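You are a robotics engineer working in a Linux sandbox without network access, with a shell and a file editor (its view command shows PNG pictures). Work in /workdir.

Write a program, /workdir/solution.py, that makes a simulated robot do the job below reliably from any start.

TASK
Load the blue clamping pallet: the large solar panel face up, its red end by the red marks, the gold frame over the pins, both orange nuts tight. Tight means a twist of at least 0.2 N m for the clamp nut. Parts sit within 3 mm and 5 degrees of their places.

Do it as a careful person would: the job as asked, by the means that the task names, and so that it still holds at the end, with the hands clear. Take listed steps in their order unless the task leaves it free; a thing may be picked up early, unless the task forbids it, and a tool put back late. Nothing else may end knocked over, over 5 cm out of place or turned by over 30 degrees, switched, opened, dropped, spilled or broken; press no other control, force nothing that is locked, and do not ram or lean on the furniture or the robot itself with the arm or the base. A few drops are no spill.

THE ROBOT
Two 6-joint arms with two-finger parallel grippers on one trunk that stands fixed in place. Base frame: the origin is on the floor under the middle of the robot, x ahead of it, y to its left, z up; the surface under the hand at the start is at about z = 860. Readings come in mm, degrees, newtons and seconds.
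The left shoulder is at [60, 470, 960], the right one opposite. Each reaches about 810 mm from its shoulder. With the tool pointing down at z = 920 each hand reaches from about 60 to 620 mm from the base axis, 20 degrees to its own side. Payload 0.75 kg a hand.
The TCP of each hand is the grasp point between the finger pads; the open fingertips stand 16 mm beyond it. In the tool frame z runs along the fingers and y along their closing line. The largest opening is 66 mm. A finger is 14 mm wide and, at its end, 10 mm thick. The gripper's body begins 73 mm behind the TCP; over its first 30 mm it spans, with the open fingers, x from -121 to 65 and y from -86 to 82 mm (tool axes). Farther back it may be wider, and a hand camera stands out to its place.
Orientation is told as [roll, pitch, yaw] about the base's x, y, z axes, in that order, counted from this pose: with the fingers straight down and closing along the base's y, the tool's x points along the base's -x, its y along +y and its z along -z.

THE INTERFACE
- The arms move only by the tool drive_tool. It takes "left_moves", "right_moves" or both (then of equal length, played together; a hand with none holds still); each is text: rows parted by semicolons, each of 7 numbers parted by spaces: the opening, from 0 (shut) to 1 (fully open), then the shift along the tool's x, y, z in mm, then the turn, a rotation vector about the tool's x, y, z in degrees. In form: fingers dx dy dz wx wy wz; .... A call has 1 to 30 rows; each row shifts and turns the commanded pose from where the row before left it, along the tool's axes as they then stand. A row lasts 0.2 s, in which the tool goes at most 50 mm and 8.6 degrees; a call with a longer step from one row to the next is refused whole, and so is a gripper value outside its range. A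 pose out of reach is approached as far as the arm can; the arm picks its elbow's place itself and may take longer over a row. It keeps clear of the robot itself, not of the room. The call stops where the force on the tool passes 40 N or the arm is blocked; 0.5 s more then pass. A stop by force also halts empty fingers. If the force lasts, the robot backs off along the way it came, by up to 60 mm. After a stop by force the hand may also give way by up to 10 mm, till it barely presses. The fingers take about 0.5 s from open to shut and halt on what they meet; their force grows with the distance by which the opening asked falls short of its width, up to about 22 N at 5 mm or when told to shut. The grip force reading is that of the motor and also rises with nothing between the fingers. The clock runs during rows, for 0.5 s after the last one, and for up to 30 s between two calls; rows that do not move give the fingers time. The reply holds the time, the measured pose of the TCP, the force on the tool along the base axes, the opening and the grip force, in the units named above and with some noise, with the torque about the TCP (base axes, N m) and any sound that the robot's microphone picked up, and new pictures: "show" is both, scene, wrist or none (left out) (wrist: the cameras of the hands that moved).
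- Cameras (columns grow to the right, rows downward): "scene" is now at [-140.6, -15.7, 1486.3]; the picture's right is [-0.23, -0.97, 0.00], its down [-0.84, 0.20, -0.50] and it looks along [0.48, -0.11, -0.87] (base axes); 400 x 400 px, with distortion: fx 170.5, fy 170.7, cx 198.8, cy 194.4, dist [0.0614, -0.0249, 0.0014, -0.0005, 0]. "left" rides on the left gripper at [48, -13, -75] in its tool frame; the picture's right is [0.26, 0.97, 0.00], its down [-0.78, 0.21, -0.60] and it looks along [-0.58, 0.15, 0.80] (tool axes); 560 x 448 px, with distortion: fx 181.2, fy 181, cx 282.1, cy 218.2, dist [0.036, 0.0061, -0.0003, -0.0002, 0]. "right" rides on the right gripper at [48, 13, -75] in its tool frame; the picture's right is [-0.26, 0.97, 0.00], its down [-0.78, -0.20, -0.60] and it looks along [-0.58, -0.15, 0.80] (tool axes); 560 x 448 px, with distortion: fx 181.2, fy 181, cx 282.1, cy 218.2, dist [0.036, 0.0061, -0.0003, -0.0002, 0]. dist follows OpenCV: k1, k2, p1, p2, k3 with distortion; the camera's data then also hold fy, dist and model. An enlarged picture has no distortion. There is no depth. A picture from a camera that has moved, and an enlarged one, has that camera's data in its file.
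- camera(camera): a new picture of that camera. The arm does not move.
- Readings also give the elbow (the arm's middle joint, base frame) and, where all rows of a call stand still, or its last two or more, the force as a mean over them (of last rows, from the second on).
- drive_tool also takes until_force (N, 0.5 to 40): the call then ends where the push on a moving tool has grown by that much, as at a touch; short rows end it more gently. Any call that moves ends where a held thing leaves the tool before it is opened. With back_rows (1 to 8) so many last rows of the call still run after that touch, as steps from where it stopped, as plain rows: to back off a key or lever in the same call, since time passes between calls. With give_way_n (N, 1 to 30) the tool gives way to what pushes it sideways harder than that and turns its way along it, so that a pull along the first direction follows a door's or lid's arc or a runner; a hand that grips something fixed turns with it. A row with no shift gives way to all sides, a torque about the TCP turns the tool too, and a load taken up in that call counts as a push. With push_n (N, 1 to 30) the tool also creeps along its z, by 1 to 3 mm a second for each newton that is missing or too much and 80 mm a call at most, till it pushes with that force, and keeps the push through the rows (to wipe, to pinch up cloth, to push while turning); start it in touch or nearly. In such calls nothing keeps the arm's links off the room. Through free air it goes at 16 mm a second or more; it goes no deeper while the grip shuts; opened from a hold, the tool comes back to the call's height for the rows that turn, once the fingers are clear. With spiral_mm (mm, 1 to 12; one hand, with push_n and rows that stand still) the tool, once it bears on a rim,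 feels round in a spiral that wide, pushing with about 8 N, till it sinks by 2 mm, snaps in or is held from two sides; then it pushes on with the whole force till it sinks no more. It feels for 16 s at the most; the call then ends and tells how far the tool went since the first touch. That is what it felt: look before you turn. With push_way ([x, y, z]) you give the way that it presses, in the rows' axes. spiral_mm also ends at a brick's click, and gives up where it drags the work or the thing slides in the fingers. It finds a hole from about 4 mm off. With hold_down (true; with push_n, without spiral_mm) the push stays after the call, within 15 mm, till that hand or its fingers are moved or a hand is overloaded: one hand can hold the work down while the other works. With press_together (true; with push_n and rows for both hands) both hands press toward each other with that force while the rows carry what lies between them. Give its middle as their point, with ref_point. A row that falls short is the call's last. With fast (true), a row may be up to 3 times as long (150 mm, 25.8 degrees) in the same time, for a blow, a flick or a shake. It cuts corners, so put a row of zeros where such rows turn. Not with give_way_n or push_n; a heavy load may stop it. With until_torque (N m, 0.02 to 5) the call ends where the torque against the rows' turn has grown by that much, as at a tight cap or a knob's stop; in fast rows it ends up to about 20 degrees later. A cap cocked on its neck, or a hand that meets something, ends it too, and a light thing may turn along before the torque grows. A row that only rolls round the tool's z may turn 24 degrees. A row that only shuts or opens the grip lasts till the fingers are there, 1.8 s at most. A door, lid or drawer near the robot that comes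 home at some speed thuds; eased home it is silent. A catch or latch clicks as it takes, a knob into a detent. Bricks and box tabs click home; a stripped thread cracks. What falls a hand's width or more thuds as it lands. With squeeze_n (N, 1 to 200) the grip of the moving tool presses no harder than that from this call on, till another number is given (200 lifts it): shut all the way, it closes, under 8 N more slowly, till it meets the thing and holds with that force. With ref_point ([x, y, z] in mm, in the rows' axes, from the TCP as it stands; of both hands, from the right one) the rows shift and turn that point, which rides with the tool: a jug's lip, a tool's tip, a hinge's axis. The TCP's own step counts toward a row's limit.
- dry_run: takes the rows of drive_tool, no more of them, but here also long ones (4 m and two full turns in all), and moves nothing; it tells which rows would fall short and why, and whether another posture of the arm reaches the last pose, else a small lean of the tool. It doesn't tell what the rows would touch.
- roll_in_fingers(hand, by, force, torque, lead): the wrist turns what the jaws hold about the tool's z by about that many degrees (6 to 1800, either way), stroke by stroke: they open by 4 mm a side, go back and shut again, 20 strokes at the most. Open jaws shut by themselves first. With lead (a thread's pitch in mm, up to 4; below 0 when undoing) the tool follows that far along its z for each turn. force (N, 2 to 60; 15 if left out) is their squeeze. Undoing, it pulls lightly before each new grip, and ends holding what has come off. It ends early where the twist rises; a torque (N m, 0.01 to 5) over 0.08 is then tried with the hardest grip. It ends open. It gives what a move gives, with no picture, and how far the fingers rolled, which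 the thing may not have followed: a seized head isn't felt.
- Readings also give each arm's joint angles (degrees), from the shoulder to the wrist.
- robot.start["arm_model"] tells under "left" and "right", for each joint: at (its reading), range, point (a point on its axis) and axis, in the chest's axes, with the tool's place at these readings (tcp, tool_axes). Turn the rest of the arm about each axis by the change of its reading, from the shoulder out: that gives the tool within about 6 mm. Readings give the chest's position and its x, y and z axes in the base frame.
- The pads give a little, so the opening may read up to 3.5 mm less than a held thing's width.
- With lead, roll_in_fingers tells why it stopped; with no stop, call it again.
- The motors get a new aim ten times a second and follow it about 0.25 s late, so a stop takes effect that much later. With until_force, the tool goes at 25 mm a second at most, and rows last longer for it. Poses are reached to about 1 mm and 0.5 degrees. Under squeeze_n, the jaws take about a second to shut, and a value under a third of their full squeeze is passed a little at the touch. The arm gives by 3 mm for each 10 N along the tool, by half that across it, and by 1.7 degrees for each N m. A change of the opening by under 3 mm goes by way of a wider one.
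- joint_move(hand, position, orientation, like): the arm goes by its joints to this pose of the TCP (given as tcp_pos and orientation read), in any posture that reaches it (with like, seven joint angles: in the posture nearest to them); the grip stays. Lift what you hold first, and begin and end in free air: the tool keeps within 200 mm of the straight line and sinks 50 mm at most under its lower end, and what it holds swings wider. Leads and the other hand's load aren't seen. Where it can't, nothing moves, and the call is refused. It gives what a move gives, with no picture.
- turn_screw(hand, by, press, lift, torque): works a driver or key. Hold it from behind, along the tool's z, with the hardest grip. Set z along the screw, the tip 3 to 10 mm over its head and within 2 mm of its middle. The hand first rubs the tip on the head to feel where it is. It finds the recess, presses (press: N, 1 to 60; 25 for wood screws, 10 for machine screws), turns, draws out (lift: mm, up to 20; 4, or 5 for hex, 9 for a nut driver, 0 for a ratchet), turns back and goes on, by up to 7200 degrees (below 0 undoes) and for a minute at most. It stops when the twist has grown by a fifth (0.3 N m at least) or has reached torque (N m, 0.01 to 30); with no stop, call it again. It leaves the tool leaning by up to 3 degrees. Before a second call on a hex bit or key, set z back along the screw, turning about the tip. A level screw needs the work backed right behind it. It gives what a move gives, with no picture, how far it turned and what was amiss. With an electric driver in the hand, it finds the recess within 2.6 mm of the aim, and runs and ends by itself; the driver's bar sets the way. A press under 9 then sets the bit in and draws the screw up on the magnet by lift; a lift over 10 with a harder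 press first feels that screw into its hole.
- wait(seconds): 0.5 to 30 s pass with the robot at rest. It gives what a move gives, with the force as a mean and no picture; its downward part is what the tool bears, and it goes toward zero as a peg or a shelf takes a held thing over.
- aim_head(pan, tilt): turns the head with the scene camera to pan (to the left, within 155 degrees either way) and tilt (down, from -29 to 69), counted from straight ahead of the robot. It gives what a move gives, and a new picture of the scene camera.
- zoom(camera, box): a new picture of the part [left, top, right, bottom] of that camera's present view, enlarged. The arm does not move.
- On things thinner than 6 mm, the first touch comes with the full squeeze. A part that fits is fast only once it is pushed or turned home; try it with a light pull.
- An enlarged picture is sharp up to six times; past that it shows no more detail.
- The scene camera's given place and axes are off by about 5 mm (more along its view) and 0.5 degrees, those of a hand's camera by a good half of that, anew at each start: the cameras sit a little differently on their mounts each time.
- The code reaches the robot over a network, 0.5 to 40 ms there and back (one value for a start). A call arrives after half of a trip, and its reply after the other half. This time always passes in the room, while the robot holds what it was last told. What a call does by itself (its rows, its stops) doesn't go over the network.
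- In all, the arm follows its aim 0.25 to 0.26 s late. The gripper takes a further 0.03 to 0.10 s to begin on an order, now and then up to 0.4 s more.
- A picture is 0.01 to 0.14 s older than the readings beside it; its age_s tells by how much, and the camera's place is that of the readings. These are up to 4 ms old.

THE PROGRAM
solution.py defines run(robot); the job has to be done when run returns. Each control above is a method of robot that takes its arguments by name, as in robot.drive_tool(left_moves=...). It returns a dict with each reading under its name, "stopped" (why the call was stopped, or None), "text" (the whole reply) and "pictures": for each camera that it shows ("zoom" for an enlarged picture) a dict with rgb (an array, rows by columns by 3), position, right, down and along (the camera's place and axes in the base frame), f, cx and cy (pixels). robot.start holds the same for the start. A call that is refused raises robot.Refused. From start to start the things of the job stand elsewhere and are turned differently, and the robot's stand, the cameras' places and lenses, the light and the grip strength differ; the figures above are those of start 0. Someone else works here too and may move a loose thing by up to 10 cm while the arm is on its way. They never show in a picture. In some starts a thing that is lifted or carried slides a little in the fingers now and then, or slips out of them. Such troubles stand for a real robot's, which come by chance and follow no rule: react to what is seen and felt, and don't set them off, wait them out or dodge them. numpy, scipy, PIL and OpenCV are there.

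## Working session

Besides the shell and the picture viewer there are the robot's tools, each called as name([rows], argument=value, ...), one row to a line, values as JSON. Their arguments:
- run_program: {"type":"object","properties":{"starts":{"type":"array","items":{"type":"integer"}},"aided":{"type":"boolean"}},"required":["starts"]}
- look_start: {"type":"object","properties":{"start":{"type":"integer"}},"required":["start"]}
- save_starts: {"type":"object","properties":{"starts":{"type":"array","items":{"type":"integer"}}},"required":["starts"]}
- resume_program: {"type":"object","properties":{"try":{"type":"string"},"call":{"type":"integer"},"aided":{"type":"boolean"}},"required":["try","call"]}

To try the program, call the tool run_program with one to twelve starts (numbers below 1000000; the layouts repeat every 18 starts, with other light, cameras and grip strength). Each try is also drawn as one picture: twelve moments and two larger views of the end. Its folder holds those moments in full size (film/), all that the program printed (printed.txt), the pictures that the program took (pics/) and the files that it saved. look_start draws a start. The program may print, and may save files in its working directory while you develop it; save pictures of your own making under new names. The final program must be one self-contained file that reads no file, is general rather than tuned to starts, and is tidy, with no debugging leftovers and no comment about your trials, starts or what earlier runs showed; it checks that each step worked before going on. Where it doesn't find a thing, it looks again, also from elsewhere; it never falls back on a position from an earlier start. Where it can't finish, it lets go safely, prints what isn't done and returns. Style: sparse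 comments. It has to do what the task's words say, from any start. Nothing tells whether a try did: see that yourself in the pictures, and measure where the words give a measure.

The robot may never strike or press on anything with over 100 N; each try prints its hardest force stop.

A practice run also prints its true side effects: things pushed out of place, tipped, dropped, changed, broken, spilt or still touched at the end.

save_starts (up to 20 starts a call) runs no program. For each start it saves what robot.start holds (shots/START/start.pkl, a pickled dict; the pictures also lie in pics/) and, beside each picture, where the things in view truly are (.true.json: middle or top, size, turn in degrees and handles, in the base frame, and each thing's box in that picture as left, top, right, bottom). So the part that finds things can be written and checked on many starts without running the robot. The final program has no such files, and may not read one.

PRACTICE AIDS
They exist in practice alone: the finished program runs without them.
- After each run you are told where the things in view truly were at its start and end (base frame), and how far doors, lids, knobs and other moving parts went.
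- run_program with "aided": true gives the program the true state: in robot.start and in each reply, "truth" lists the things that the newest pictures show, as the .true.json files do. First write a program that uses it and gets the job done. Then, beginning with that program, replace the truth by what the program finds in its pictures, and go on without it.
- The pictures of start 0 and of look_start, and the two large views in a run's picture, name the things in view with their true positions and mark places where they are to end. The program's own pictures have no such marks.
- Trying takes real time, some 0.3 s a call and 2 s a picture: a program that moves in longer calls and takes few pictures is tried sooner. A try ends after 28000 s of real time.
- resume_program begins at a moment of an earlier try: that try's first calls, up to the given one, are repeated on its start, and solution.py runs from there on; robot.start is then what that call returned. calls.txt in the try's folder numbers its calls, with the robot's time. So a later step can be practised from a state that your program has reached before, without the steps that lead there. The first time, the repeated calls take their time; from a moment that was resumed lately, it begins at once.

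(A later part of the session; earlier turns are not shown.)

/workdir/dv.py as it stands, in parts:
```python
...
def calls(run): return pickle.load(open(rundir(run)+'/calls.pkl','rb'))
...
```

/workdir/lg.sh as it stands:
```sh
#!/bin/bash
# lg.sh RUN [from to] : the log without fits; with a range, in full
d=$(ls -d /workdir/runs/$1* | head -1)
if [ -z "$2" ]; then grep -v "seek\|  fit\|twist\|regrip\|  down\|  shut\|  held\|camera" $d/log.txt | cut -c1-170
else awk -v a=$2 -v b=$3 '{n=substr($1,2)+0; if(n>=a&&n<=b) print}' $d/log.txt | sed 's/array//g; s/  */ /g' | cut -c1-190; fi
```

```bash
cd /workdir && ./lg.sh 038 20 135 | cut -c1-175
```

```text
#20 seek board [(0.44, ([ 333.74, -254.48, 0. , 85.95]))]
#20 fit board 6 184 0.8 [ 331.3 -254.97 3.68 88.29 -1.82 -0.53] [0.26 0.44 0.97 0.59 0.36 0.2 ]
#20 TAKE panel right 22 [ -8. 0. 1.22 0. -10. 0. ]
#22 seek panel [(0.76, ([ 305.07, -203.4 , 15.03, -86.23]))]
#22 fit panel 7 328 0.85 [ 306.69 -203.78 13.44 -82.08 -21.55 0.01] [0.14 0.08 0.3 0.49 0.27 0.11]
#30 fit panel 8 387 0.99 [ 306.37 -204.01 13.41 -82.06 -21.65 -0.01] [0.07 0.03 0.12 0.25 0.12 0.06]
#37 fit panel 9 310 0.99 [ 306.03 -204.79 12.96 -82.13 -21.55 0.12] [0.07 0.02 0.09 0.25 0.1 0.05]
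#41 down [ 0.61 1.92 -0.95 0.49 -0.24 -0.25] [-12.1 -16.6 13. ]
#43 shut 7.3 [-0.8 1.6 8.8] [ 1.06 1.65 -1.25 0.22 0.15 -0.27]
#43 TROUBLE the panel is not held
#51 seek pallet [(0.66, ([356.07, -82. , 0. , 5. ])), (0.2, ([ 276.07, -92. , 0. , -170. ])), (0.13, ([ 400.07, -76. , 0. , -175. ]))]
#51 fit pallet 9 724 0.9 [356.92 -80.07 -1.24 7.24 0.47 -0.29] [0.67 0.24 0.86 0.32 0.19 0.13]
#51 seek frame [(0.91, ([415.02, 46. , 0. , -10. ])), (0.19, ([303.02, 58. , 0. , 175. ])), (0.17, ([367.02, 6. , 0. , 90. ]))]
#51 fit frame 9 417 1.0 [417.49 45.67 -0.51 -7.8 0.08 0.22] [0.81 0.22 0.93 0.43 0.22 0.18]
#51 seek panel [(0.67, ([ 340.41, -206. , 0. , -85. ])), (0.07, ([ 340.41, -232. , 0. , -95. ])), (0.04, ([ 340.41, -180. , 0. , 85. ]))]
#51 fit panel 9 300 0.73 [ 336.88 -204.57 4.18 -87.16 13.12 1.36] [2.08 6.51 4.98 3.74 1.18 1.46]
#51 seek nut [(0.9, ([443.48, 136. , 0. , 0. ])), (0.89, ([427.48, 186. , 0. , 0. ])), (0.0, ([299.48, 578. , 0. , 0. ]))]
#51 fit nut 9 288 1.0 [431.99 188.02 -0.05 -11.63 0.06 -0.04] [0.84 0.52 1. 0.5 0.49 2.29]
#51 seek nut [(0.9, ([443.48, 136. , 0. , 0. ])), (0.0, ([299.48, 578. , 0. , 0. ])), (0.0, ([365.48, 54. , 0. , 0. ]))]
#51 fit nut 9 287 1.0 [447.95 137.36 -0.05 -11.84 0.04 -0.01] [0.87 0.46 1. 0.5 0.49 2.14]
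#51 seek board [(0.55, ([ 334.82, -264. , 0. , 90. ])), (0.4, ([ 334.82, -314. , 0. , 90. ])), (0.37, ([506.82, 106. , 0. , -85. ]))]
#51 fit board 9 278 0.91 [ 334.52 -262.76 1.05 88.28 -1.29 0.18] [0.48 0.67 0.92 0.25 0.37 0.31]
#53 seek pallet [(0.61, ([355.92, -71.07, -1.24, 7.24]))]
#53 fit pallet 10 396 0.82 [354.87 -72.35 -0.11 7.5 0.15 -0.06] [0.26 0.22 0.42 0.28 0.23 0.11]
#54 fit pallet 11 391 0.81 [355.44 -73.93 1.09 7.27 0.06 -0.15] [0.18 0.14 0.29 0.19 0.16 0.07]
#54 USE right [-0.01 0.08 -0.1 -0.31 1.1 -2.46] [0.31 0.43 0.62 0.16 0.3 0.45] [355.45 -74.2 0.6 7.25 0.07 -0.09]
#56 seek panel [(0.48, ([ 332.88, -190.57, 4.18, -95.16]))]
#56 fit panel 12 141 0.99 [ 330.72 -194.98 11.33 -87.47 12.64 0.32] [0.39 1.02 0.81 0.73 0.49 0.41]
#57 fit panel 13 141 0.99 [ 330.8 -194.2 11.44 -87.42 12.62 0.39] [0.4 1.03 0.82 0.73 0.5 0.41]
#58 seek board [(0.56, ([ 333.52, -255.76, 0. , 88.28]))]
#58 fit board 14 136 0.82 [ 335.41 -255.66 1.25 88.21 -0.2 -0.32] [0.2 0.39 0.46 0.52 0.31 0.19]
#58 TAKE panel right 1 [-27. 0. 0. 0. 0. 0.]
#60 seek panel [(0.82, ([ 331.8 , -195.2 , 11.44, -87.42]))]
#60 fit panel 15 347 0.85 [ 330.71 -195.59 10.05 -87.7 12.57 -0.31] [0.1 0.04 0.19 0.5 0.2 0.09]
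#66 fit panel 16 403 0.99 [ 330.36 -196.2 10.01 -87.7 12.47 -0.13] [0.07 0.02 0.11 0.29 0.12 0.06]
#70 fit panel 17 316 0.99 [ 330.47 -196.88 9.56 -87.71 12.41 -0.05] [0.08 0.02 0.09 0.33 0.11 0.05]
#75 down [-0.12 0.12 2.67 0.08 0.06 0.25] [ 3.5 2.4 13.1]
#77 shut 48.9 [-0.6 -1.7 2.8] [-0.22 -0.84 2.69 -0.11 0.09 0.66]
#78 seek panel [(0.77, ([ 330.47, -196.88, 9.56, -83.71]))]
#78 fit panel 18 341 0.98 [ 331.12 -195.98 9.89 -88. 12.03 0.03] [0.07 0.02 0.09 0.22 0.11 0.06]
#80 fit panel 19 341 0.98 [ 328.44 -197.2 61.26 -88.37 12.42 0.37] [0.07 0.02 0.09 0.2 0.1 0.05]
#80 held [-27. 0.1 -3. -0.28 0.34 -0.32]
#82 fit panel 20 162 0.71 [355.21 -74.1 53.43 6.36 3.13 0.49] [0.28 0.05 0.24 0.99 0.38 0.16]
#82 seek pallet [(0.45, ([354.45, -73.2 , 0.6 , 7.25]))]
#82 fit pallet 20 265 0.92 [354.69 -72.51 -1.47 7.55 -0.06 -0.49] [0.07 0.1 0.22 0.46 0.26 0.1 ]
#82 off [ 0.42 -1.18 36.92 -0.59 3.29 -1.2 ] [ -6.6 -11.1 -1.3]
#91 fit panel 21 163 0.73 [354.04 -72.66 29.33 7.59 -0.16 -0.6 ] [0.29 0.05 0.22 0.96 0.36 0.14]
#91 fit pallet 21 197 0.84 [355.26 -73.1 -0.85 7.5 -0.11 -0.55] [0.17 0.06 0.13 0.29 0.12 0.06]
#91 off [-1.06 0.88 12.18 0.05 -0.06 0.1 ] [2.6 3.3 2.5]
#95 fit panel 22 158 0.72 [355.06 -74.52 22.94 7.52 0.02 -0.09] [0.3 0.05 0.24 1.02 0.37 0.15]
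#95 fit pallet 22 209 0.85 [355.59 -73.29 -0.52 7.44 -0.16 -0.49] [0.23 0.07 0.12 0.27 0.1 0.07]
#95 off [-0.59 -0.96 5.47 -0.38 0.24 0.08] [-5. -8. 1.5]
#97 fit panel 23 159 0.72 [356.04 -73.68 22.33 7.29 -0.12 -0.42] [0.31 0.05 0.24 1.04 0.39 0.15]
#97 fit pallet 23 212 0.86 [355.89 -73.43 -1.21 7.44 -0.16 -0.46] [0.19 0.07 0.12 0.26 0.09 0.07]
#97 off [ 0.2 -0.08 5.54 -0.04 0.04 -0.15] [ 1.2 1.4 10.3]
#99 fit panel 24 159 0.72 [354.16 -75.13 25.31 7.34 0.22 0.39] [0.28 0.05 0.22 0.98 0.35 0.14]
#99 fit pallet 24 216 0.86 [355.13 -73.02 -0.47 7.54 -0.17 -0.41] [0.2 0.06 0.12 0.26 0.09 0.07]
#99 off [-1.14 -1.79 7.8 -0.75 0.49 -0.21] [-0.4 -2.1 -5.3]
#102 fit panel 25 162 0.73 [355.18 -73.6 22.94 7.43 -0.05 -0.67] [0.28 0.05 0.23 0.97 0.37 0.15]
#102 fit pallet 25 210 0.86 [355.9 -73.06 -0.46 7.48 -0.17 -0.46] [0.2 0.07 0.12 0.27 0.09 0.07]
#102 off [-0.69 -0.26 5.41 0.22 0.09 -0.05] [ 1.5 3.6 11. ]
#104 fit panel 26 161 0.73 [355.7 -75.97 26.32 7.38 0.22 -0.15] [0.28 0.05 0.23 0.96 0.36 0.15]
#104 fit pallet 26 217 0.86 [355.96 -73.11 -0.17 7.42 -0.24 -0.47] [0.18 0.07 0.12 0.26 0.09 0.07]
#104 off [-0.49 -2.6 8.51 -0.26 0.49 -0.05] [-0.1 -0.3 -6.8]
#110 fit panel 27 158 0.72 [356.92 -72.93 22.89 7.34 -0.47 -0.62] [0.32 0.05 0.24 1.05 0.39 0.15]
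#110 fit pallet 27 216 0.86 [355.74 -72.99 -0.77 7.43 -0.17 -0.49] [0.17 0.07 0.12 0.25 0.09 0.07]
#110 off [ 1.27 0.1 5.65 0.09 -0.31 -0.09] [-3.6 -6. 14.6]
#112 fit panel 28 159 0.72 [356.72 -73.36 26.56 7.28 -0.07 -0.37] [0.3 0.05 0.24 1. 0.37 0.15]
#112 fit pallet 28 223 0.79 [355.49 -73.06 -0.88 7.43 -0.18 -0.49] [0.13 0.07 0.11 0.25 0.1 0.07]
#112 off [ 1.3 -0.23 9.44 -0.1 0.12 -0.14] [-0.3 -1.2 -7. ]
#115 fit panel 29 161 0.72 [356.03 -71.88 23.31 7.38 -0.73 -0.67] [0.31 0.05 0.23 1.08 0.4 0.15]
#115 fit pallet 29 219 0.86 [355.72 -73.28 -0.51 7.42 -0.18 -0.47] [0.17 0.07 0.12 0.25 0.09 0.07]
#115 off [ 0.59 1.54 5.82 0.12 -0.57 -0.03] [ 5.2 9.3 11.1]
#117 fit panel 30 157 0.71 [356.01 -71.36 30.12 7.3 -0.38 -0.92] [0.31 0.05 0.23 1.02 0.39 0.15]
#117 fit pallet 30 206 0.77 [355.52 -73.11 -0.65 7.39 -0.11 -0.54] [0.15 0.06 0.13 0.28 0.12 0.06]
#117 off [ 0.8 1.95 12.76 0.34 -0.32 -0.09] [-1. 0.9 -6.5]
#123 fit panel 31 159 0.72 [355.35 -72.46 23.17 7.13 -0.45 -0.61] [0.31 0.05 0.24 1.08 0.4 0.15]
#123 fit pallet 31 210 0.85 [355.42 -72.48 -0.5 7.48 -0.12 -0.54] [0.21 0.07 0.12 0.26 0.09 0.07]
#123 off [ 0.02 0.24 5.66 0.02 -0.33 -0.35] [-0.4 2.1 16. ]
#125 fit panel 32 161 0.72 [355.02 -72.34 26.94 7.15 -0.06 -0.47] [0.3 0.05 0.23 1.01 0.37 0.14]
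#125 fit pallet 32 223 0.86 [355.17 -72.36 -0.49 7.52 -0.17 -0.51] [0.15 0.07 0.12 0.25 0.09 0.07]
#125 off [-0.02 0.27 9.43 -0.02 0.12 -0.37] [ 0.8 0.6 -5.7]
#128 fit panel 33 158 0.72 [355.36 -72.97 22.62 7.59 -0.27 -0.67] [0.3 0.05 0.24 1.01 0.37 0.15]
#128 fit pallet 33 211 0.85 [355.48 -72.99 -1. 7.44 -0.11 -0.51] [0.2 0.07 0.12 0.26 0.09 0.07]
#128 off [-0.04 0.24 5.61 0.13 -0.18 0.16] [2.7 5.1 9.1]
#130 fit panel 34 162 0.73 [354.49 -74.36 27.94 7.58 -0.18 -0.57] [0.29 0.05 0.22 0.98 0.36 0.14]
#130 fit pallet 34 215 0.86 [355.73 -73.15 -0.89 7.43 -0.17 -0.45] [0.18 0.07 0.12 0.26 0.09 0.07]
#130 off [-1.27 -0.82 10.84 0.11 -0.03 0.15] [-0.3 0.5 -6.5]
#130 TROUBLE the panel does not go into its place
```

View /workdir/runs/038_start0/film.png

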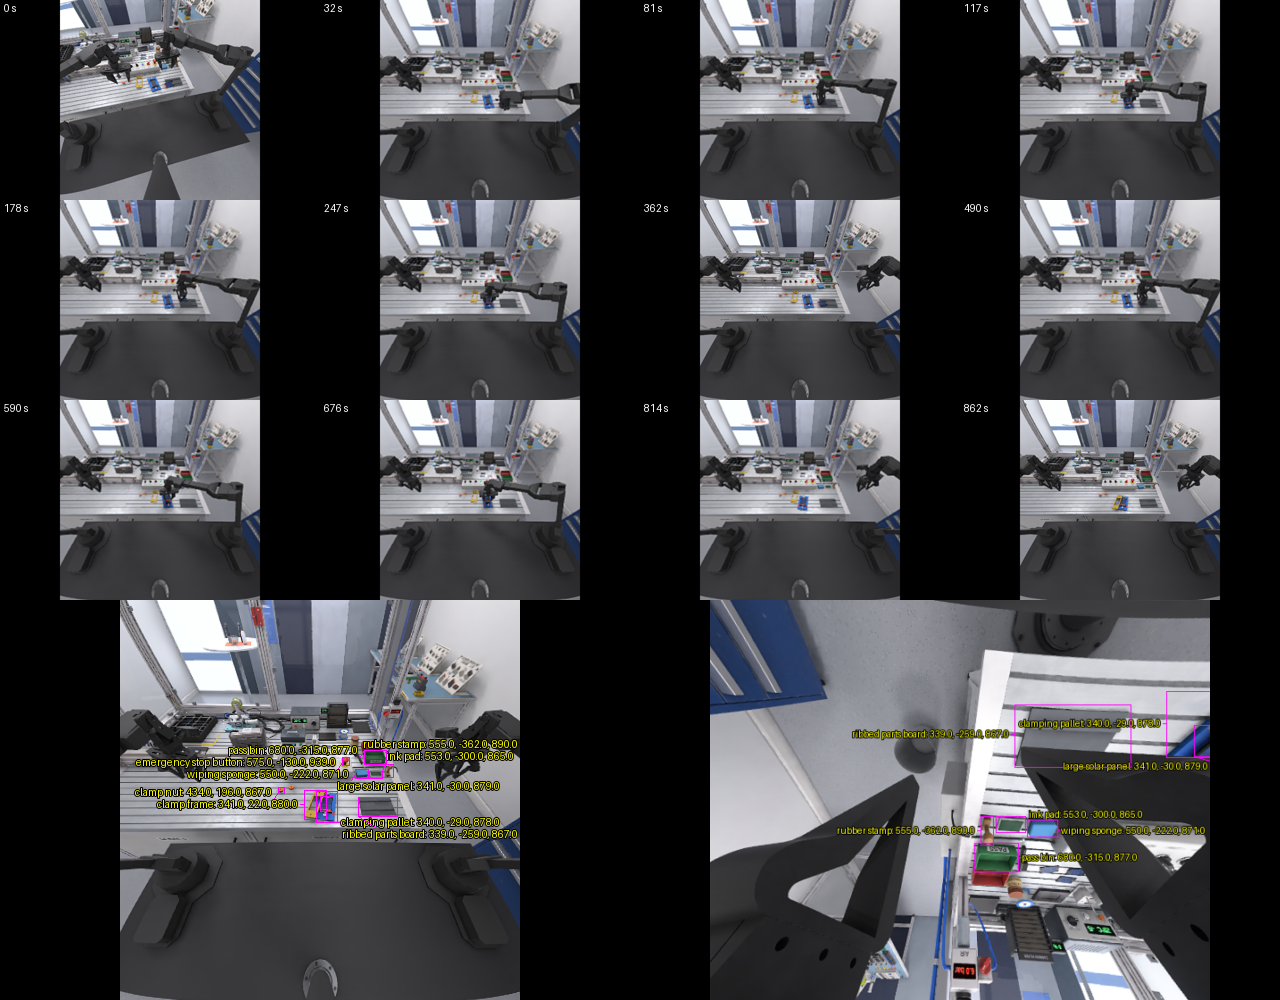

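```bash
cd /workdir && ./lg.sh 038 925 960 | cut -c1-175; cat show.py | head -40; cat src/b_vision.py
```

```text
#930 fit frame 213 323 0.98 [411.99 46.36 0.22 -10.23 -0.44 0.61] [0.08 0.04 0.12 0.41 0.1 0.06]
#935 down [ 0.59 0.67 0.03 0.28 0.2 -0.14] [ 1.3 -2.3 3.8]
#937 shut 55.4 [ 7.4 -10.9 6.3] [ 0.57 0.36 1.5 0.39 0.37 -0.03]
#938 seek frame [(0.83, ([409.71, 46.77, 0.08, -10.26]))]
#938 fit frame 214 285 0.93 [411.16 46.39 -0.46 -10.27 -0.3 0.61] [0.08 0.05 0.11 0.4 0.09 0.05]
#940 fit frame 215 279 0.91 [410.54 48.24 46.97 -10.44 0.07 0.24] [0.07 0.04 0.11 0.38 0.09 0.05]
#940 held [ 0.16 -0.12 1.78 -0.06 -10.36 0.06]
#942 fit frame 216 287 0.93 [330.8 -41.15 53. -10.32 0.46 1.06] [0.1 0.05 0.14 0.5 0.12 0.06]
#942 seek pallet [(0.27, ([334.46, -34.52, -0.68, -10.39]))]
#942 fit pallet 216 183 0.76 [332.65 -36.44 -0.84 -10.05 0.68 0.42] [0.44 0.24 0.41 0.64 0.34 0.25]
#942 off [-1.57 -5.46 32.77 -0.58 -0.33 -0.28] [-8.5 18.7 -5.2]
#944 fit frame 217 277 0.91 [329.81 -34.77 43.28 -10.03 1.36 -0.31] [0.1 0.05 0.12 0.44 0.11 0.06]
#944 fit pallet 217 241 0.89 [331.99 -35.64 -2.76 -10.45 -0.23 0.47] [0.14 0.09 0.26 0.46 0.24 0.14]
#944 off [-2.05 0.12 25.05 0.48 1.7 0.43] [ 9.4 -21.3 1.3]
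#945 stopped left stopped in row 1 (left hand): the held thing left the tool; the commanded pose is now the measured one [327.94 -33.94 922.13] [-5. 9.8 -2.5]
#945 TROUBLE the left arm was stopped: stopped in row 1 (left hand): the held thing left the tool; the commanded pose is now the measured one
#953 seek pallet [(0.48, ([338.07, -36. , 0. , -10. ])), (0.12, ([272.07, -28. , 0. , -5. ])), (0.09, ([386.07, -42. , 0. , 170. ]))]
#953 fit pallet 217 583 0.67 [338.94 -34.68 -0.49 -8. 0.46 -0.16] [0.72 0.13 0.91 0.38 0.24 0.15]
#953 seek frame [(0.45, ([343.02, 16. , 0. , -15. ])), (0.22, ([289.02, -16. , 0. , 80. ])), (0.2, ([319.02, -12. , 0. , 115. ]))]
#953 fit frame 217 193 0.89 [345.26 15.65 0.02 -15.99 -0.03 0.01] [0.89 0.3 1. 0.5 0.49 0.26]
#953 seek nut [(0.9, ([443.48, 136. , 0. , 0. ])), (0.89, ([427.48, 186. , 0. , 0. ])), (0.0, ([299.48, 578. , 0. , 0. ]))]
#953 fit nut 217 288 1.0 [447.96 137.42 -0.08 -13.67 0.07 -0.01] [0.87 0.47 1. 0.5 0.49 2.45]
#953 seek nut [(0.89, ([427.48, 186. , 0. , 0. ])), (0.0, ([299.48, 578. , 0. , 0. ])), (0.0, ([369.48, -44. , 0. , 0. ]))]
#953 fit nut 217 288 1.0 [431.99 188.02 -0.05 -11.81 0.06 -0.03] [0.83 0.53 1. 0.5 0.49 2.27]
#953 seek board [(0.76, ([ 336.82, -264. , 0. , 90. ])), (0.37, ([ 334.82, -214. , 0. , 90. ])), (0.36, ([ 336.82, -314. , 0. , 90. ]))]
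#953 fit board 217 332 0.93 [ 336.05 -262.86 1.1 91.42 -1.03 0.31] [0.4 0.67 0.91 0.27 0.28 0.25]
#953 PLAN frame 1181.64 [1300.55 inf]
#953 TROUBLE the frame cannot be brought to the pallet
#957 seek pallet [(0.48, ([338.07, -36. , 0. , -10. ])), (0.12, ([272.07, -28. , 0. , -5. ])), (0.09, ([386.07, -42. , 0. , 170. ]))]
#957 fit pallet 217 586 0.68 [338.93 -34.68 -0.49 -8.01 0.44 -0.17] [0.72 0.13 0.92 0.38 0.24 0.15]
#957 seek frame [(0.45, ([343.02, 16. , 0. , -15. ])), (0.22, ([289.02, -16. , 0. , 80. ])), (0.2, ([319.02, -12. , 0. , 115. ]))]
#957 fit frame 217 195 0.9 [345.32 15.64 0.02 -15.98 -0.03 0.01] [0.89 0.3 1. 0.5 0.49 0.26]
#957 seek nut [(0.9, ([443.48, 136. , 0. , 0. ])), (0.89, ([427.48, 186. , 0. , 0. ])), (0.0, ([299.48, 578. , 0. , 0. ]))]
#957 fit nut 217 288 1.0 [447.93 137.39 -0.07 -13.3 0.06 -0.01] [0.87 0.46 1. 0.5 0.49 2.4 ]
#957 seek nut [(0.89, ([427.48, 186. , 0. , 0. ])), (0.0, ([299.48, 578. , 0. , 0. ])), (0.0, ([369.48, -44. , 0. , 0. ]))]
#957 fit nut 217 288 1.0 [432. 188. -0.06 -12.06 0.07 -0.04] [0.83 0.53 1. 0.5 0.49 2.33]
#957 seek board [(0.76, ([ 336.82, -264. , 0. , 90. ])), (0.37, ([ 334.82, -214. , 0. , 90. ])), (0.36, ([ 336.82, -314. , 0. , 90. ]))]
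#957 fit board 217 333 0.94 [ 336.05 -262.87 1.11 91.42 -1.02 0.31] [0.4 0.67 0.91 0.27 0.28 0.25]
#957 PLAN frame 1181.66 [1300.54 inf]
#957 TROUBLE the frame cannot be brought to the pallet
exec(open('/workdir/dv.py').read())
vs=views(sys.argv[1]);raw='raw' in sys.argv
ims=[]
for k in [int(a) for a in sys.argv[2:] if a!='raw']:
    v=vs[k];im=up(v.pic['rgb'][...,::-1] if raw else draw(v,[(eval(n),T,h) for n,T,h in v.d['fits']]))
    cv2.putText(im,str(k),(5,20),0,.7,(0,0,255),2);ims.append(im)
mont(ims,'/workdir/tmp/a.png',min(3,len(ims)) if len(ims)!=4 else 2)

# ---------------------------------------------------------------- shapes of the parts

BLUE, CELLS, RED, GOLD, ORANGE, COPPER, DARK, GREY, OTHER, UNSURE = range(10)
# For each colour, a mix of red, green and blue that rises where that colour begins.
TONES = np.array([(-1, 0, 1), (-1, 0, 1), (1, -1, 0), (0.5, 0.5, -1), (1, -1, 0), (0, 1, -1), (-0.3, -0.4, -0.3), (-0.3, -0.4, -0.3)])


class Shape:
    """Coloured boxes (x0, x1, y0, y1, z0, z1, colour), with z = 0 at the part's underside."""

    def __init__(self, boxes, colours):
        self.boxes = np.array(boxes, float)
        self.colours = colours
        self.solids = [corners(b) for b in self.boxes]
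        self.corners = np.vstack(self.solids)
        points, ways = [], []
        for box in self.boxes[self.boxes[:, 6] != UNSURE]:
            c = corners(box)
            for a, b in itertools.combinations(c, 2):
                length = np.linalg.norm(b - a)
                if np.count_nonzero(b - a) == 1 and length > 4:
                    steps = np.linspace(1.2, length - 1.2, int(length / 1.5))
                    points += [a + (b - a) * s / length for s in steps]
                    ways += [(b - a) / length] * len(steps)
        self.points, self.ways = np.array(points), np.array(ways)

    def face_along(self, eye, rays):
        """The colour that each ray meets first; plus a half on a side wall."""
        rays = np.where(np.abs(rays) < 1e-9, 1e-9, rays)[:, None]
        eye = np.atleast_2d(eye)[:, None]
        a, b = (self.boxes[:, 0:6:2] - eye) / rays, (self.boxes[:, 1:6:2] - eye) / rays
        slabs = np.minimum(a, b)
        enter = np.where(slabs.max(2) > np.maximum(a, b).min(2), np.inf, slabs.max(2))
        first = enter.argmin(1)
        wall = slabs[np.arange(len(first)), first].argmax(1) < 2
        return np.where(np.isfinite(enter.min(1)), self.boxes[first, 6] + 0.5 * wall, OTHER)

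    def outline(self, eye):
        """Edge points of the top faces seen from the eye, each with its direction into a known colour, and that colour."""
        rays = self.points - eye
        across = unit(np.cross(unit(rays), self.ways))
        seen = [self.face_along(eye, rays + across * s) for s in (-1.0, -0.004, 0.004, 1.0)]
        keep = (seen[0] == seen[1]) & (seen[2] == seen[3]) & (seen[1] != seen[2])
        keep &= (np.maximum(seen[1], seen[2]) < UNSURE) & np.isin(np.minimum(seen[1], seen[2]), self.colours)
        inward = np.where((seen[1] < seen[2])[:, None], -across, across)
        return self.points[keep], self.ways[keep], inward[keep], np.minimum(seen[1], seen[2])[keep].astype(int)

    def plan(self, points):
        eyes = np.c_[points, np.full(len(points), 100.0)]
        return self.face_along(eyes, np.tile([0, 0, -1.0], (len(points), 1))).astype(int)


class Disc:
    """An upright knurled cylinder with a bore."""

    colours = (ORANGE,)

    def __init__(self, radius, foot, height):
        self.radius, self.foot, self.height = radius, foot, height
        self.boxes = np.array([(-radius, radius, -radius, radius, 0, height, ORANGE)])
        a = np.radians(np.arange(0, 360, 2.5))
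        self.ring = np.c_[np.cos(a), np.sin(a), 0 * a]
        self.corners = np.vstack([self.ring[::9] * radius + (0, 0, z) for z in (0, height)])
        self.solids = [self.corners]

    def outline(self, eye):
        near = self.ring @ eye > self.radius
        points = self.ring * self.radius + np.outer(np.where(near, self.foot, self.height), (0, 0, 1))
        ways = np.cross((0, 0, 1), self.ring)
        across = unit(np.cross(points - eye, ways))
        inward = across * np.sign((across * ((0, 0, self.height / 2) - points)).sum(1))[:, None]
        return points, ways, inward, np.full(len(points), ORANGE)

    def plan(self, points):
        return np.where(np.linalg.norm(points, axis=1) < self.radius + 1, ORANGE, OTHER)


def mirrored(box, x=True, y=True):
    return [(*sorted((box[0] * i, box[1] * i)), *sorted((box[2] * j, box[3] * j)), *box[4:])
            for i in ((1, -1) if x else (1,)) for j in ((1, -1) if y else (1,))]


STUD_X, STUD_TOP, PAD_TOP, FRAME_TOP = 61.4, 36.0, 18.0, 29.0
KEY = (48.2, 18.0)
PALLET_BOXES = (
    [(-77.85, 77.85, -42.3, 42.3, 0, 10, BLUE), (-33.95, 33.95, -16.95, 16.95, 10, 18, OTHER), (44.5, 52, 14, 22, 10, 28, UNSURE)]
    + mirrored((-52.4, -29.9, 30.95, 40.8, 10, 10.1, RED), x=False)
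    + mirrored((40.9, 44.1, -29, 29, 10, 19, OTHER), y=False) + mirrored((26.1, 44.1, 25.9, 29, 10, 19, OTHER))
    + mirrored((40.4, 44.6, -29.5, 29.5, 18, 21, UNSURE), y=False) + mirrored((25.6, 44.6, 25.4, 29.5, 18, 21, UNSURE))
    + mirrored((53, 70, -8.5, 8.5, 10, 21, UNSURE), y=False) + mirrored((57.5, 65.5, -4, 4, 20, 37, UNSURE), y=False))
NUT_COVER = mirrored((48, 75, -13.5, 13.5, 29, 48, UNSURE), y=False)
FRAME_BOXES = mirrored((39.67, 73.85, -27.8, 27.8, 0, 8, GOLD), y=False) + mirrored((-39.67, 39.67, 20.17, 27.8, 0, 8, GOLD), x=False)
SEATED_FRAME = [(*box[:4], 21, 29, GOLD) for box in FRAME_BOXES] + [(-40, 40, -25, 25, 18, 21, OTHER)]
PALLET = Shape(PALLET_BOXES, (BLUE, RED))
PALLET_WITH_FRAME = Shape(PALLET_BOXES + SEATED_FRAME + NUT_COVER, (GOLD, BLUE, RED))
FRAME = Shape(FRAME_BOXES, (GOLD,))
PANEL = Shape([(-39.9, 39.9, -24.9, 24.9, 0, 3, OTHER), (-31.2, 31.2, -22.15, 22.15, 3, 3.01, CELLS), (-39.9, -32.3, -24.9, 24.9, 3, 3.01, RED)]
              + mirrored((33.75, 38.65, -9.1, 9.1, 3, 3.02, COPPER), y=False), (CELLS, RED, COPPER))
RIBS = mirrored((-70, 70, 22, 28, 4, 14, UNSURE), x=False)
BOARD = Shape([(-74.8, 74.8, -49.8, 49.8, 0, 4, GREY)], (GREY,))
NUT = Disc(12.75, 4.0, 14.0)

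# One finger, from its tip: along the tool's x, outward from its inner face, along the tool's z.
FINGER_TIP = np.array([(8.3, 0, 0), (-1.9, 0, 0), (8.3, 1.4, 0), (-10.9, 2.5, -30), (14.4, 2.5, -30), (14.4, 14.5, -30)])
FINGER_HULLS = [np.vstack([FINGER_TIP, [(-17, 4, -47), (18, 4, -44), (18, 20, -44), (-17, 20, -47)]]),
                np.array([(x, y, z) for y in (3, 23) for x, z in ((18, -41), (25, -45), (29, -52), (26, -64), (-22, -64), (-17, -45))]),
                corners((-22, 24, 3, 24, -80, -62))]


def pallet_with_panel(x, y):
    return Shape([*PALLET_BOXES, *(PANEL.boxes + (x, x, y, y, PAD_TOP, PAD_TOP, 0))], (BLUE, CELLS, RED))


# ---------------------------------------------------------------- pictures

def camera_pose(pic):
    axes = np.c_[pic["right"], pic["down"], pic["along"]]
    return pose(pic["position"], Rotation.from_matrix(axes).as_matrix())


class View:
    """A picture with its colour masks; `at` is the camera's pose in the frame that things are sought in."""

    def __init__(self, pic, at):
        self.pic, self.at = pic, at
        self.rgb = pic["rgb"].astype(np.float32)
        few = self.rgb[::4, ::4].reshape(-1, 3)
        grey = few[(few.max(1) < 1.45 * few.min(1)) & (few.max(1) < 245) & (few.min(1) > 50)]
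        if len(grey) > 200:
            self.rgb /= np.median(grey / grey.mean(1, keepdims=True), 0)
        r, g, b = np.log(cv2.GaussianBlur(self.rgb, (0, 0), 0.7) + 12).transpose(2, 0, 1)
        u, v = r - g, g - b
        light = self.rgb.max(2) / np.percentile(few.max(1), 90)
        self.masks = {BLUE: (u + v < -0.42) & (v < -0.1), CELLS: (u + v < -0.22) & (v < -0.13), RED: (u > 0.4) & (v < 0.3 * u),
                      GOLD: (u < 0.36) & (v > 0.5), ORANGE: (u > 0.3) & (v > 0.28),
                      COPPER: (u < 0.45) & (u + v > 0.28) & (v > 0.16), DARK: light < 0.4,
                      GREY: (light > 0.22) & (light < 0.6) & (np.abs(u) < 0.15) & (np.abs(v) < 0.15)}
        self.hidden = np.zeros(light.shape, np.uint8)

    def project(self, points):
        return project(self.pic, carry(inv(self.at), points))

    def without(self, solids):
        """The same view with these convex solids masked."""
        view = copy.copy(self)
        view.hidden = self.hidden.copy()
        for points in solids:
            hull = cv2.convexHull(np.round(np.clip(self.project(points), -5000, 5000)).astype(np.int32))
            cv2.fillConvexPoly(view.hidden, hull, 1)
            cv2.polylines(view.hidden, [hull], True, 1, 2 * int(1.5 + self.pic["f"] / 200))
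        return view

    def sample(self, image, uv, outside=0.0):
        uv = uv.astype(np.float32)
        return cv2.remap(np.asarray(image, np.float32), uv[..., 0], uv[..., 1], cv2.INTER_LINEAR,
                         borderMode=cv2.BORDER_CONSTANT, borderValue=outside)

    def colour_at(self, points):
        uv = self.project(points)[None]
        seen = self.sample(self.hidden, uv, 1.0)[0] == 0
        return self.sample(self.rgb, uv)[0][seen]

    def edges(self, uv, inward, colours, reach):
        """How far along `inward` the colour begins, to a fraction of a pixel; nan where no edge shows."""
        steps = np.arange(-reach - 3, reach + 3.1, 0.5)
        line = uv[:, None] + inward[:, None] * steps[:, None]
        tone = np.einsum("nkc,nc->nk", self.sample(self.rgb, line), TONES[colours])
        tone[self.sample(self.hidden, line, 1.0) > 0] = np.nan
        rise = np.nan_to_num(tone[:, 9:-3] - tone[:, 3:-9] + 0 * (tone[:, 12:] + tone[:, :-12]))
        least = np.zeros(len(uv))
        for colour in set(colours):
            own = colours == colour
            rise[own] *= self.sample(self.masks[colour], line[own, 10:-2]) > 0.5
            least[own] = max(15.0, 0.4 * np.percentile(rise[own].max(1), 70))
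        peak = (rise * (1 - 0.4 * np.abs(steps[6:-6]) / reach)).argmax(1)
        rows = np.arange(len(uv))[:, None]
        near = peak[:, None] + np.arange(1, 11)
        slope = np.nan_to_num(tone[rows, near + 1] - tone[rows, near])
        slope = np.maximum(slope - 0.25 * slope.max(1, keepdims=True), 0)
        offset = (slope * (steps[near] + 0.25)).sum(1) / (slope.sum(1) + 1e-9)
        return np.where(rise[rows[:, 0], peak] > least, offset, np.nan)


def project(pic, points):
    xy = points[..., :2] / np.maximum(points[..., 2:], 1.0)
    if pic.get("dist") is not None:
        r2 = np.minimum((xy ** 2).sum(-1, keepdims=True), 4.0)
        xy = xy * (1 + pic["dist"][0] * r2 + pic["dist"][1] * r2 ** 2)
    return xy * (pic["f"], pic.get("fy", pic["f"])) + (pic["cx"], pic["cy"])


def match_edges(view, shape, T, reach):
    points, ways, inward, colours = shape.outline(carry(inv(T), view.at[:3, 3]))
    uv = view.project(carry(T, points))
    normal = unit(view.project(carry(T, points + 0.2 * ways)) - uv)[:, ::-1] * (1, -1)
    normal *= np.sign(((view.project(carry(T, points + 0.2 * inward)) - uv) * normal).sum(1))[:, None]
    seen = view.sample(view.hidden, uv[:, None] + normal[:, None] * [[-3], [3]], 1.0).max(1) == 0
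    if not seen.any():
        return points[seen], uv[seen], normal[seen], np.zeros(0)
    points, uv, normal = points[seen], uv[seen], normal[seen]
    offset = view.edges(uv, normal, colours[seen], reach)
    return points, uv + normal * offset[:, None], normal, offset


class Fit:
    """The pose of a shape whose outline lies best on the pictures' edges."""

    def __init__(self, views, shape, guess, doubt=(15, 15, 15, 6, 6, 8), reaches=(20, 12, 6, 3, 3)):
        T, stiffness = guess, np.diag(1 / np.square(doubt, dtype=float))
        self.T, self.count, self.share, self.spread = guess, 0, 0.0, np.array(doubt, float)
        for reach in reaches:
            matches = [(view, *match_edges(view, shape, T, reach)[:3]) for view in views]

            def misses(at):
                return np.concatenate([((v.project(carry(at, p)) - uv) * n).sum(1) for v, p, uv, n in matches])

            if np.isfinite(misses(T)).sum() < 12:
                return
            for width in (1.0, 0.6, 0.35, 0.25):
                miss = misses(T)
                found = np.isfinite(miss)
                slope = np.stack([(misses(T @ twist(0.01 * e)) - miss)[found] / 0.01 for e in np.eye(6)], 1)
                weight = 1 / (1 + (miss[found] / max(0.6, reach * width * 0.6)) ** 2) ** 2 / max(2.0, reach ** 2 / 4)
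                normal = slope.T @ (slope * weight[:, None]) + stiffness
                pull = slope.T @ (weight * miss[found]) + stiffness @ untwist(inv(guess) @ T)
                T = T @ twist(-np.linalg.solve(normal, pull))
        good = np.abs(np.nan_to_num(misses(T), nan=99.0)) < max(1.2, views[0].pic["f"] / 250)
        self.T, self.count, self.share = T, int(good.sum()), float(good.mean())
        self.spread = np.sqrt(np.diag(np.linalg.inv(normal)))


def search(views, shape, area, level, yaws=range(0, 360, 5), count=1, cell=2.0):
    """Best places (score, pose) of a shape lying at `level` within area (x0, x1, y0, y1), by its colours."""
    half = int((np.linalg.norm(shape.corners[:, :2], axis=1).max() + 10) / cell)
    xs, ys = (np.arange(area[k] - half * cell, area[k + 1] + half * cell + 1, cell) for k in (0, 2))
    grid = np.stack(np.meshgrid(*[np.arange(-half, half + 1) * cell] * 2, indexing="ij"), -1)
    plan = shape.plan(grid.reshape(-1, 2)).reshape(grid.shape[:2])
    best = np.full((len(xs) - 2 * half, len(ys) - 2 * half), -9.0)
    best_yaw = np.zeros_like(best)
    layers = []
    for colour, weight in zip(shape.colours, np.array([1.0, 0.4, 0.15]) / sum([1.0, 0.4, 0.15][:len(shape.colours)])):
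        top = level + shape.boxes[shape.boxes[:, 6] == colour, 5].max()
        uvs = [view.project(np.stack(np.meshgrid(xs, ys, [top], indexing="ij"), -1)[:, :, 0]) for view in views]
        clear = [1 - view.sample(view.hidden, uv, 1.0) for view, uv in zip(views, uvs)]
        has = sum(c * view.sample(view.masks[colour], uv) for c, view, uv in zip(clear, views, uvs)) / np.maximum(sum(clear), 1)
        body = (plan == colour).astype(np.float32)
        alike = (plan == UNSURE) | (np.maximum(plan, colour) <= CELLS)
        rim = cv2.dilate(body, np.ones((9, 9))) * (1 - cv2.dilate(body, np.ones((3, 3)))) * ~alike
        body, rim = body * weight / body.sum(), rim * weight / min(body.sum(), 1.4 * rim.sum())
        layers += [(has, 1.3 * body - rim), (np.minimum(sum(clear), 1), -0.3 * body)]
    for yaw in yaws:
        spin = cv2.getRotationMatrix2D((half, half), float(yaw), 1.0)
        score = sum(cv2.matchTemplate(np.float32(image), cv2.warpAffine(np.float32(kernel), spin, kernel.shape), cv2.TM_CCORR)
                    for image, kernel in layers)
        best_yaw[score > best] = yaw
        best = np.maximum(best, score)
    places = []
    for _ in range(count):
        i, j = np.unravel_index(best.argmax(), best.shape)
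        places.append((best[i, j], flat(xs[i + half], ys[j + half], level, best_yaw[i, j])))
        gap = int(max(shape.corners[:, 1].max(), 20) / cell)
        best[max(0, i - gap):i + gap + 1, max(0, j - gap):j + gap + 1] = -9
    return places


def finger_points(points, side, width):
    return (points + (0, width / 2, TIP - 0.8)) * (1, side, 1)


class FingerTips:
    """The outlines of both fingertips as the hand's own camera sees them, in the tool frame."""

    def __init__(self, width):
        rows = []
        for side in (1, -1):
            c = finger_points(FINGER_TIP, side, width)
            for a, b, first, last, n in ((0, 1, 0.15, 0.85, 24), (1, 3, 0.05, 0.8, 30), (2, 5, 0.05, 0.8, 30)):
                rows += [(c[a] + (c[b] - c[a]) * s, unit(c[b] - c[a]), c.mean(0)) for s in np.linspace(first, last, n)]
        self.points, self.ways, self.middles = np.array(rows).transpose(1, 0, 2)

    def outline(self, eye):
        across = unit(np.cross(self.points - eye, self.ways))
        inward = across * np.sign((across * (self.middles - self.points)).sum(1))[:, None]
        return self.points, self.ways, inward, np.full(len(inward), DARK)


def nominal_mount(hand):
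    along = unit(np.array([-0.5772, 0.1535 * SIDE[hand], 0.802]))
    right = unit(np.cross(along, (0, 0, 1)))
    return pose((48, -12.75 * SIDE[hand], -75), np.c_[right, np.cross(along, right), along])
```

```bash
cd /workdir && cat > tt.py <<'E'
import pickle,glob,sys
c=pickle.load(open(glob.glob('runs/%s*/calls.pkl'%sys.argv[1])[0],'rb'))
for i in range(int(sys.argv[2]),int(sys.argv[3])+1):
    n,k,r=c[i]
    t=[(x['centre'],x['yaw'],x['tilt'],x['foot_top_z']) for x in r.get('truth',[]) if x['name'] in sys.argv[4:]]
    h='left' if 'left_moves' in k else 'right' if 'right_moves' in k else None
    print(i,n,r.get('clock'),h and (r[h+'_tcp_pos'],r[h+'_width']),t)
E
python3 tt.py 038 943 950 "clamp frame"; python3 tt.py 038 38 46 "large solar panel"; python3 show.py 038 9 217
```

```text
943 drive_tool 847.0 ([335.1, -33.2, 919.5], 55.4) [([339.0, -29.0, 908.0], -7.0, 2, [902.0, 914.0])]
944 zoom None None [([339.0, -29.0, 908.0], -7.0, 2, [902.0, 914.0])]
945 drive_tool 848.1 ([335.0, -32.9, 921.7], 0.0) [([341.0, 22.0, 880.0], -18.0, 18, [860.0, 900.0])]
946 drive_tool 849.0 ([335.0, -34.9, 925.8], 0.0) [([341.0, 22.0, 880.0], -18.0, 18, [860.0, 900.0])]
947 drive_tool 850.3 ([336.3, -36.1, 926.4], 38.1) [([341.0, 22.0, 880.0], -18.0, 18, [860.0, 900.0])]
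948 drive_tool 851.0 ([337.9, -37.9, 937.3], 38.1) [([341.0, 22.0, 880.0], -18.0, 18, [860.0, 900.0])]
949 drive_tool 856.0 ([303.8, 446.1, 1084.7], 66.0) [([341.0, 22.0, 880.0], -18.0, 18, [860.0, 900.0])]
950 aim_head 857.0 None [([341.0, 22.0, 880.0], -18.0, 18, [860.0, 900.0])]
38 drive_tool 37.6 ([296.5, -192.6, 890.8], 59.1) [([311.0, -206.0, 875.0], -82.0, 22, [862.0, 889.0])]
39 drive_tool 38.4 ([295.7, -193.7, 888.8], 58.8) [([311.0, -206.0, 875.0], -82.0, 22, [862.0, 889.0])]
40 drive_tool 39.1 ([295.8, -193.7, 888.7], 58.9) [([311.0, -206.0, 875.0], -82.0, 22, [862.0, 889.0])]
41 drive_tool 39.8 ([296.2, -193.5, 888.8], 60.0) [([311.0, -206.0, 875.0], -82.0, 22, [862.0, 889.0])]
42 drive_tool 40.5 ([295.5, -193.5, 888.6], 58.8) [([311.0, -206.0, 875.0], -82.0, 22, [862.0, 889.0])]
43 drive_tool 46.4 ([296.8, -192.2, 888.4], 7.3) [([329.0, -198.0, 875.0], -80.0, 2, [872.0, 877.0])]
44 drive_tool 47.1 ([296.8, -192.2, 888.4], 7.2) [([329.0, -198.0, 875.0], -80.0, 2, [872.0, 877.0])]
45 drive_tool 48.4 ([296.0, -192.8, 887.9], 38.5) [([334.0, -197.0, 872.0], -87.0, 13, [865.0, 879.0])]
46 drive_tool 50.0 ([294.0, -195.0, 941.6], 38.5) [([334.0, -197.0, 872.0], -87.0, 13, [865.0, 879.0])]
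```

View /workdir/tmp/a.png

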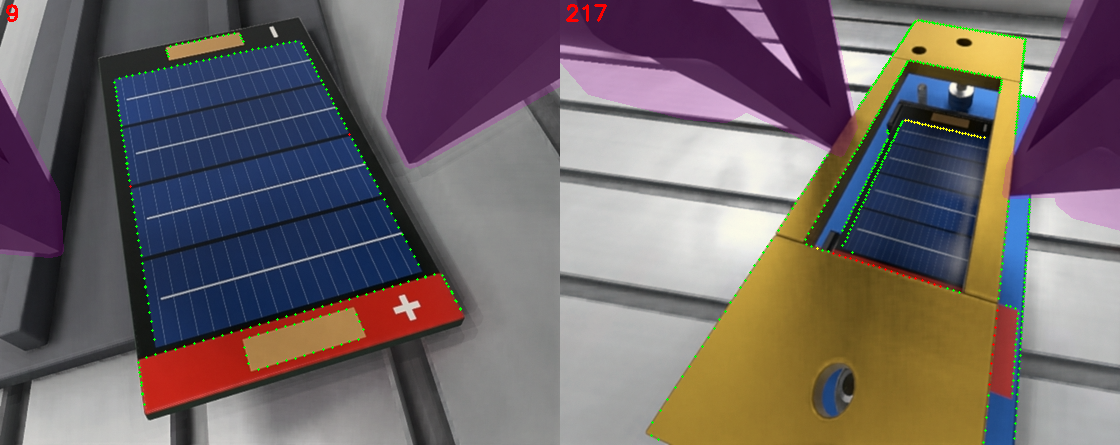

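```bash
cd /workdir && cat > pl.py <<'E'
import json,glob,numpy as np
for s in range(18):
    ts=[]
    for f in glob.glob('shots/%d/pics/*.true.json'%s)+glob.glob('shots/%d/*.true.json'%s):
        d=json.load(open(f)); ts+=d if isinstance(d,list) else d.get('things',[])
    g=lambda n:[t for t in ts if t['name']==n]
    p=g('large solar panel')[0];b=g('ribbed parts board');pa=g('clamping pallet')[0];fr=g('clamp frame')
    o='%2d panel %s yaw %4d tilt %2d z %s'%(s,p['centre'][:2],p['yaw'],p['tilt'],[z-860 for z in p['foot_top_z']])
    if b:
        b=b[0];a=np.radians(b['yaw']);d=np.array(p['centre'][:2])-b['centre'][:2]
        o+=' | on board %4.0f %4.0f %4d'%(d@(np.cos(a),np.sin(a)),d@(-np.sin(a),np.cos(a)),(p['yaw']-b['yaw']+90)%180-90)
    print(o,'| pallet',pa['centre'][:2],pa['yaw'],'| frame',fr and (fr[0]['centre'][:2],fr[0]['yaw']))
E
python3 pl.py; ./lg.sh 033_start0 18 60 | grep -v "seek\|  fit" | cut -c1-150 | head; ./lg.sh 035_start0 18 60 | grep -v "seek\|  fit" | cut -c1-150 | head
```

```text
 0 panel [311.0, -206.0] yaw  -82 tilt 22 z [2.0, 29.0] | on board  -52  -29   10 | pallet [358.0, -75.0] 7.0 | frame ([420.0, 52.0], -8.0)
 1 panel [403.0, -198.0] yaw   76 tilt 19 z [0.0, 24.0] | on board   34  -39   12 | pallet [426.0, 39.0] -78.0 | frame ([551.0, 50.0], 79.0)
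 2 panel [494.0, -188.0] yaw   20 tilt  3 z [0.0, 8.0] | on board  -17   90  -77 | pallet [501.0, 54.0] 81.0 | frame ([350.0, 107.0], 71.0)
 3 panel [308.0, -323.0] yaw   61 tilt 13 z [5.0, 26.0] | on board   41  -22  -27 | pallet [373.0, -68.0] 17.0 | frame ([411.0, 69.0], -11.0)
 4 panel [457.0, -212.0] yaw  -21 tilt 12 z [0.0, 23.0] | on board   -5  -47   67 | pallet [552.0, -3.0] -124.0 | frame ([565.0, 171.0], 179.0)
 5 panel [338.0, -197.0] yaw  114 tilt 14 z [0.0, 19.0] | on board  -16  -53   12 | pallet [332.0, 39.0] -114.0 | frame ([425.0, 211.0], 174.0)
 6 panel [383.0, -160.0] yaw   35 tilt  0 z [14.0, 17.0] | on board  -45   13  -44 | pallet [336.0, 29.0] 105.0 | frame ([446.0, 162.0], 88.0)
 7 panel [471.0, -213.0] yaw  -93 tilt  0 z [0.0, 3.0] | on board    3  111   -3 | pallet [323.0, -24.0] -77.0 | frame ([399.0, 165.0], -12.0)
 8 panel [449.0, -280.0] yaw   99 tilt 13 z [0.0, 18.0] | on board  -33  -55  -14 | pallet [471.0, -78.0] -103.0 | frame ([508.0, 84.0], -9.0)
 9 panel [428.0, -95.0] yaw -149 tilt 12 z [0.0, 21.0] | on board  -46  -52  -78 | pallet [474.0, 65.0] 15.0 | frame ([478.0, 246.0], 16.0)
10 panel [527.0, -206.0] yaw   85 tilt  0 z [0.0, 3.0] | on board   46  117   -5 | pallet [418.0, 18.0] -40.0 | frame ([450.0, 203.0], 1.0)
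11 panel [382.0, -181.0] yaw  126 tilt  4 z [0.0, 9.0] | on board   35  -73   34 | pallet [377.0, 45.0] -86.0 | frame ([397.0, 192.0], -4.0)
12 panel [281.0, -129.0] yaw -149 tilt  4 z [0.0, 9.0] | on board   -1  -81  -65 | pallet [407.0, 51.0] -176.0 | frame ([417.0, 184.0], 149.0)
13 panel [379.0, -253.0] yaw  -50 tilt  0 z [14.0, 17.0] | on board   16  -16   35 | pallet [373.0, -23.0] -39.0 | frame ([369.0, 163.0], 166.0)
14 panel [399.0, -192.0] yaw  -99 tilt  5 z [0.0, 9.0] | on board   11   73  -16 | pallet [389.0, 36.0] 106.0 | frame ([356.0, 230.0], -130.0)
15 panel [340.0, -280.0] yaw   66 tilt  9 z [0.0, 11.0] | on board    5  -56    0 | pallet [401.0, -69.0] 64.0 | frame ([386.0, 104.0], 14.0)
16 panel [400.0, -38.0] yaw  -92 tilt 11 z [0.0, 19.0] | on board  -31   62  -33 | pallet [376.0, 121.0] -148.0 | frame ([351.0, 278.0], 160.0)
17 panel [510.0, -144.0] yaw  102 tilt  0 z [0.0, 3.0] | pallet [426.0, 0.0] -89.0 | frame ([411.0, 193.0], -93.0)
#18 fit panel 4 312 0.98 [ 307.82 -204.63 14.58 -82.41 -21.76 0.41] [0.16 0.07 0.37 0.52 0.29 0.09]
#19 fit panel 5 312 0.98 [ 307.98 -203.44 14.93 -82.36 -21.84 0.34] [0.16 0.07 0.38 0.52 0.28 0.09]
#20 fit board 6 184 0.8 [ 331.2 -255.92 3.66 88.1 -1.89 -0.4 ] [0.27 0.43 0.95 0.58 0.37 0.21]
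#20 TAKE panel right 22 [ -8. 0. 1.22 0. -10. 0. ]
#22 fit panel 7 328 0.85 [ 306.24 -205. 13.17 -82.24 -21.57 0.05] [0.13 0.09 0.3 0.49 0.28 0.11]
#29 fit panel 8 397 0.99 [ 305.84 -205.16 13.19 -82.1 -21.71 0.06] [0.07 0.03 0.11 0.24 0.11 0.05]
#33 fit panel 9 339 0.99 [ 305.68 -205.68 13.43 -82.06 -21.68 0.09] [0.06 0.02 0.09 0.23 0.1 0.05]
#35 down [ 0.67 1.08 -0.54 0.5 -0.08 -0.18] [-0.7 3.3 11.5]
#37 shut 49.0 [-3.5 -3.6 3.3] [ 0.63 0.17 0.15 0.26 0.14 -0.49]
#38 fit panel 10 366 0.99 [ 304.98 -204.93 13.38 -81.16 -20.95 0.13] [0.06 0.03 0.08 0.23 0.1 0.06]
#18 fit panel 4 312 0.98 [ 307.17 -204.16 14.79 -82.05 -21.74 0.21] [0.16 0.07 0.37 0.52 0.29 0.09]
#19 fit panel 5 312 0.98 [ 307.37 -203.22 15.09 -82.01 -21.75 0.18] [0.16 0.07 0.37 0.51 0.28 0.09]
#20 fit board 6 187 0.81 [ 330.57 -255.51 4.2 88.6 -1.66 -0.63] [0.31 0.51 1.12 0.65 0.33 0.19]
#20 TAKE panel right 23 [ -8. 0. 2.39 0. -20. 0. ]
#22 fit panel 7 274 0.82 [ 305.77 -204.4 13.03 -81.72 -21.49 -0.06] [0.19 0.09 0.32 0.43 0.26 0.12]
#30 fit panel 8 215 0.99 [ 306.27 -205.05 13.14 -81.72 -21.56 0.03] [0.11 0.03 0.13 0.28 0.12 0.06]
#34 fit panel 9 215 0.99 [ 305.74 -205.46 12.84 -81.81 -21.52 0.13] [0.1 0.02 0.1 0.25 0.1 0.06]
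#36 down [-0.09 2.13 -0.56 0.76 -0.27 -0.23] [-3.6 -3.3 11.5]
#38 shut 48.6 [-0.9 3.2 6.7] [-0.16 1.11 0.53 0.49 -0.05 -0.28]
#39 fit panel 10 208 0.99 [ 305.45 -205.1 12.43 -81.81 -20.85 0.2 ] [0.11 0.03 0.09 0.25 0.1 0.06]
```

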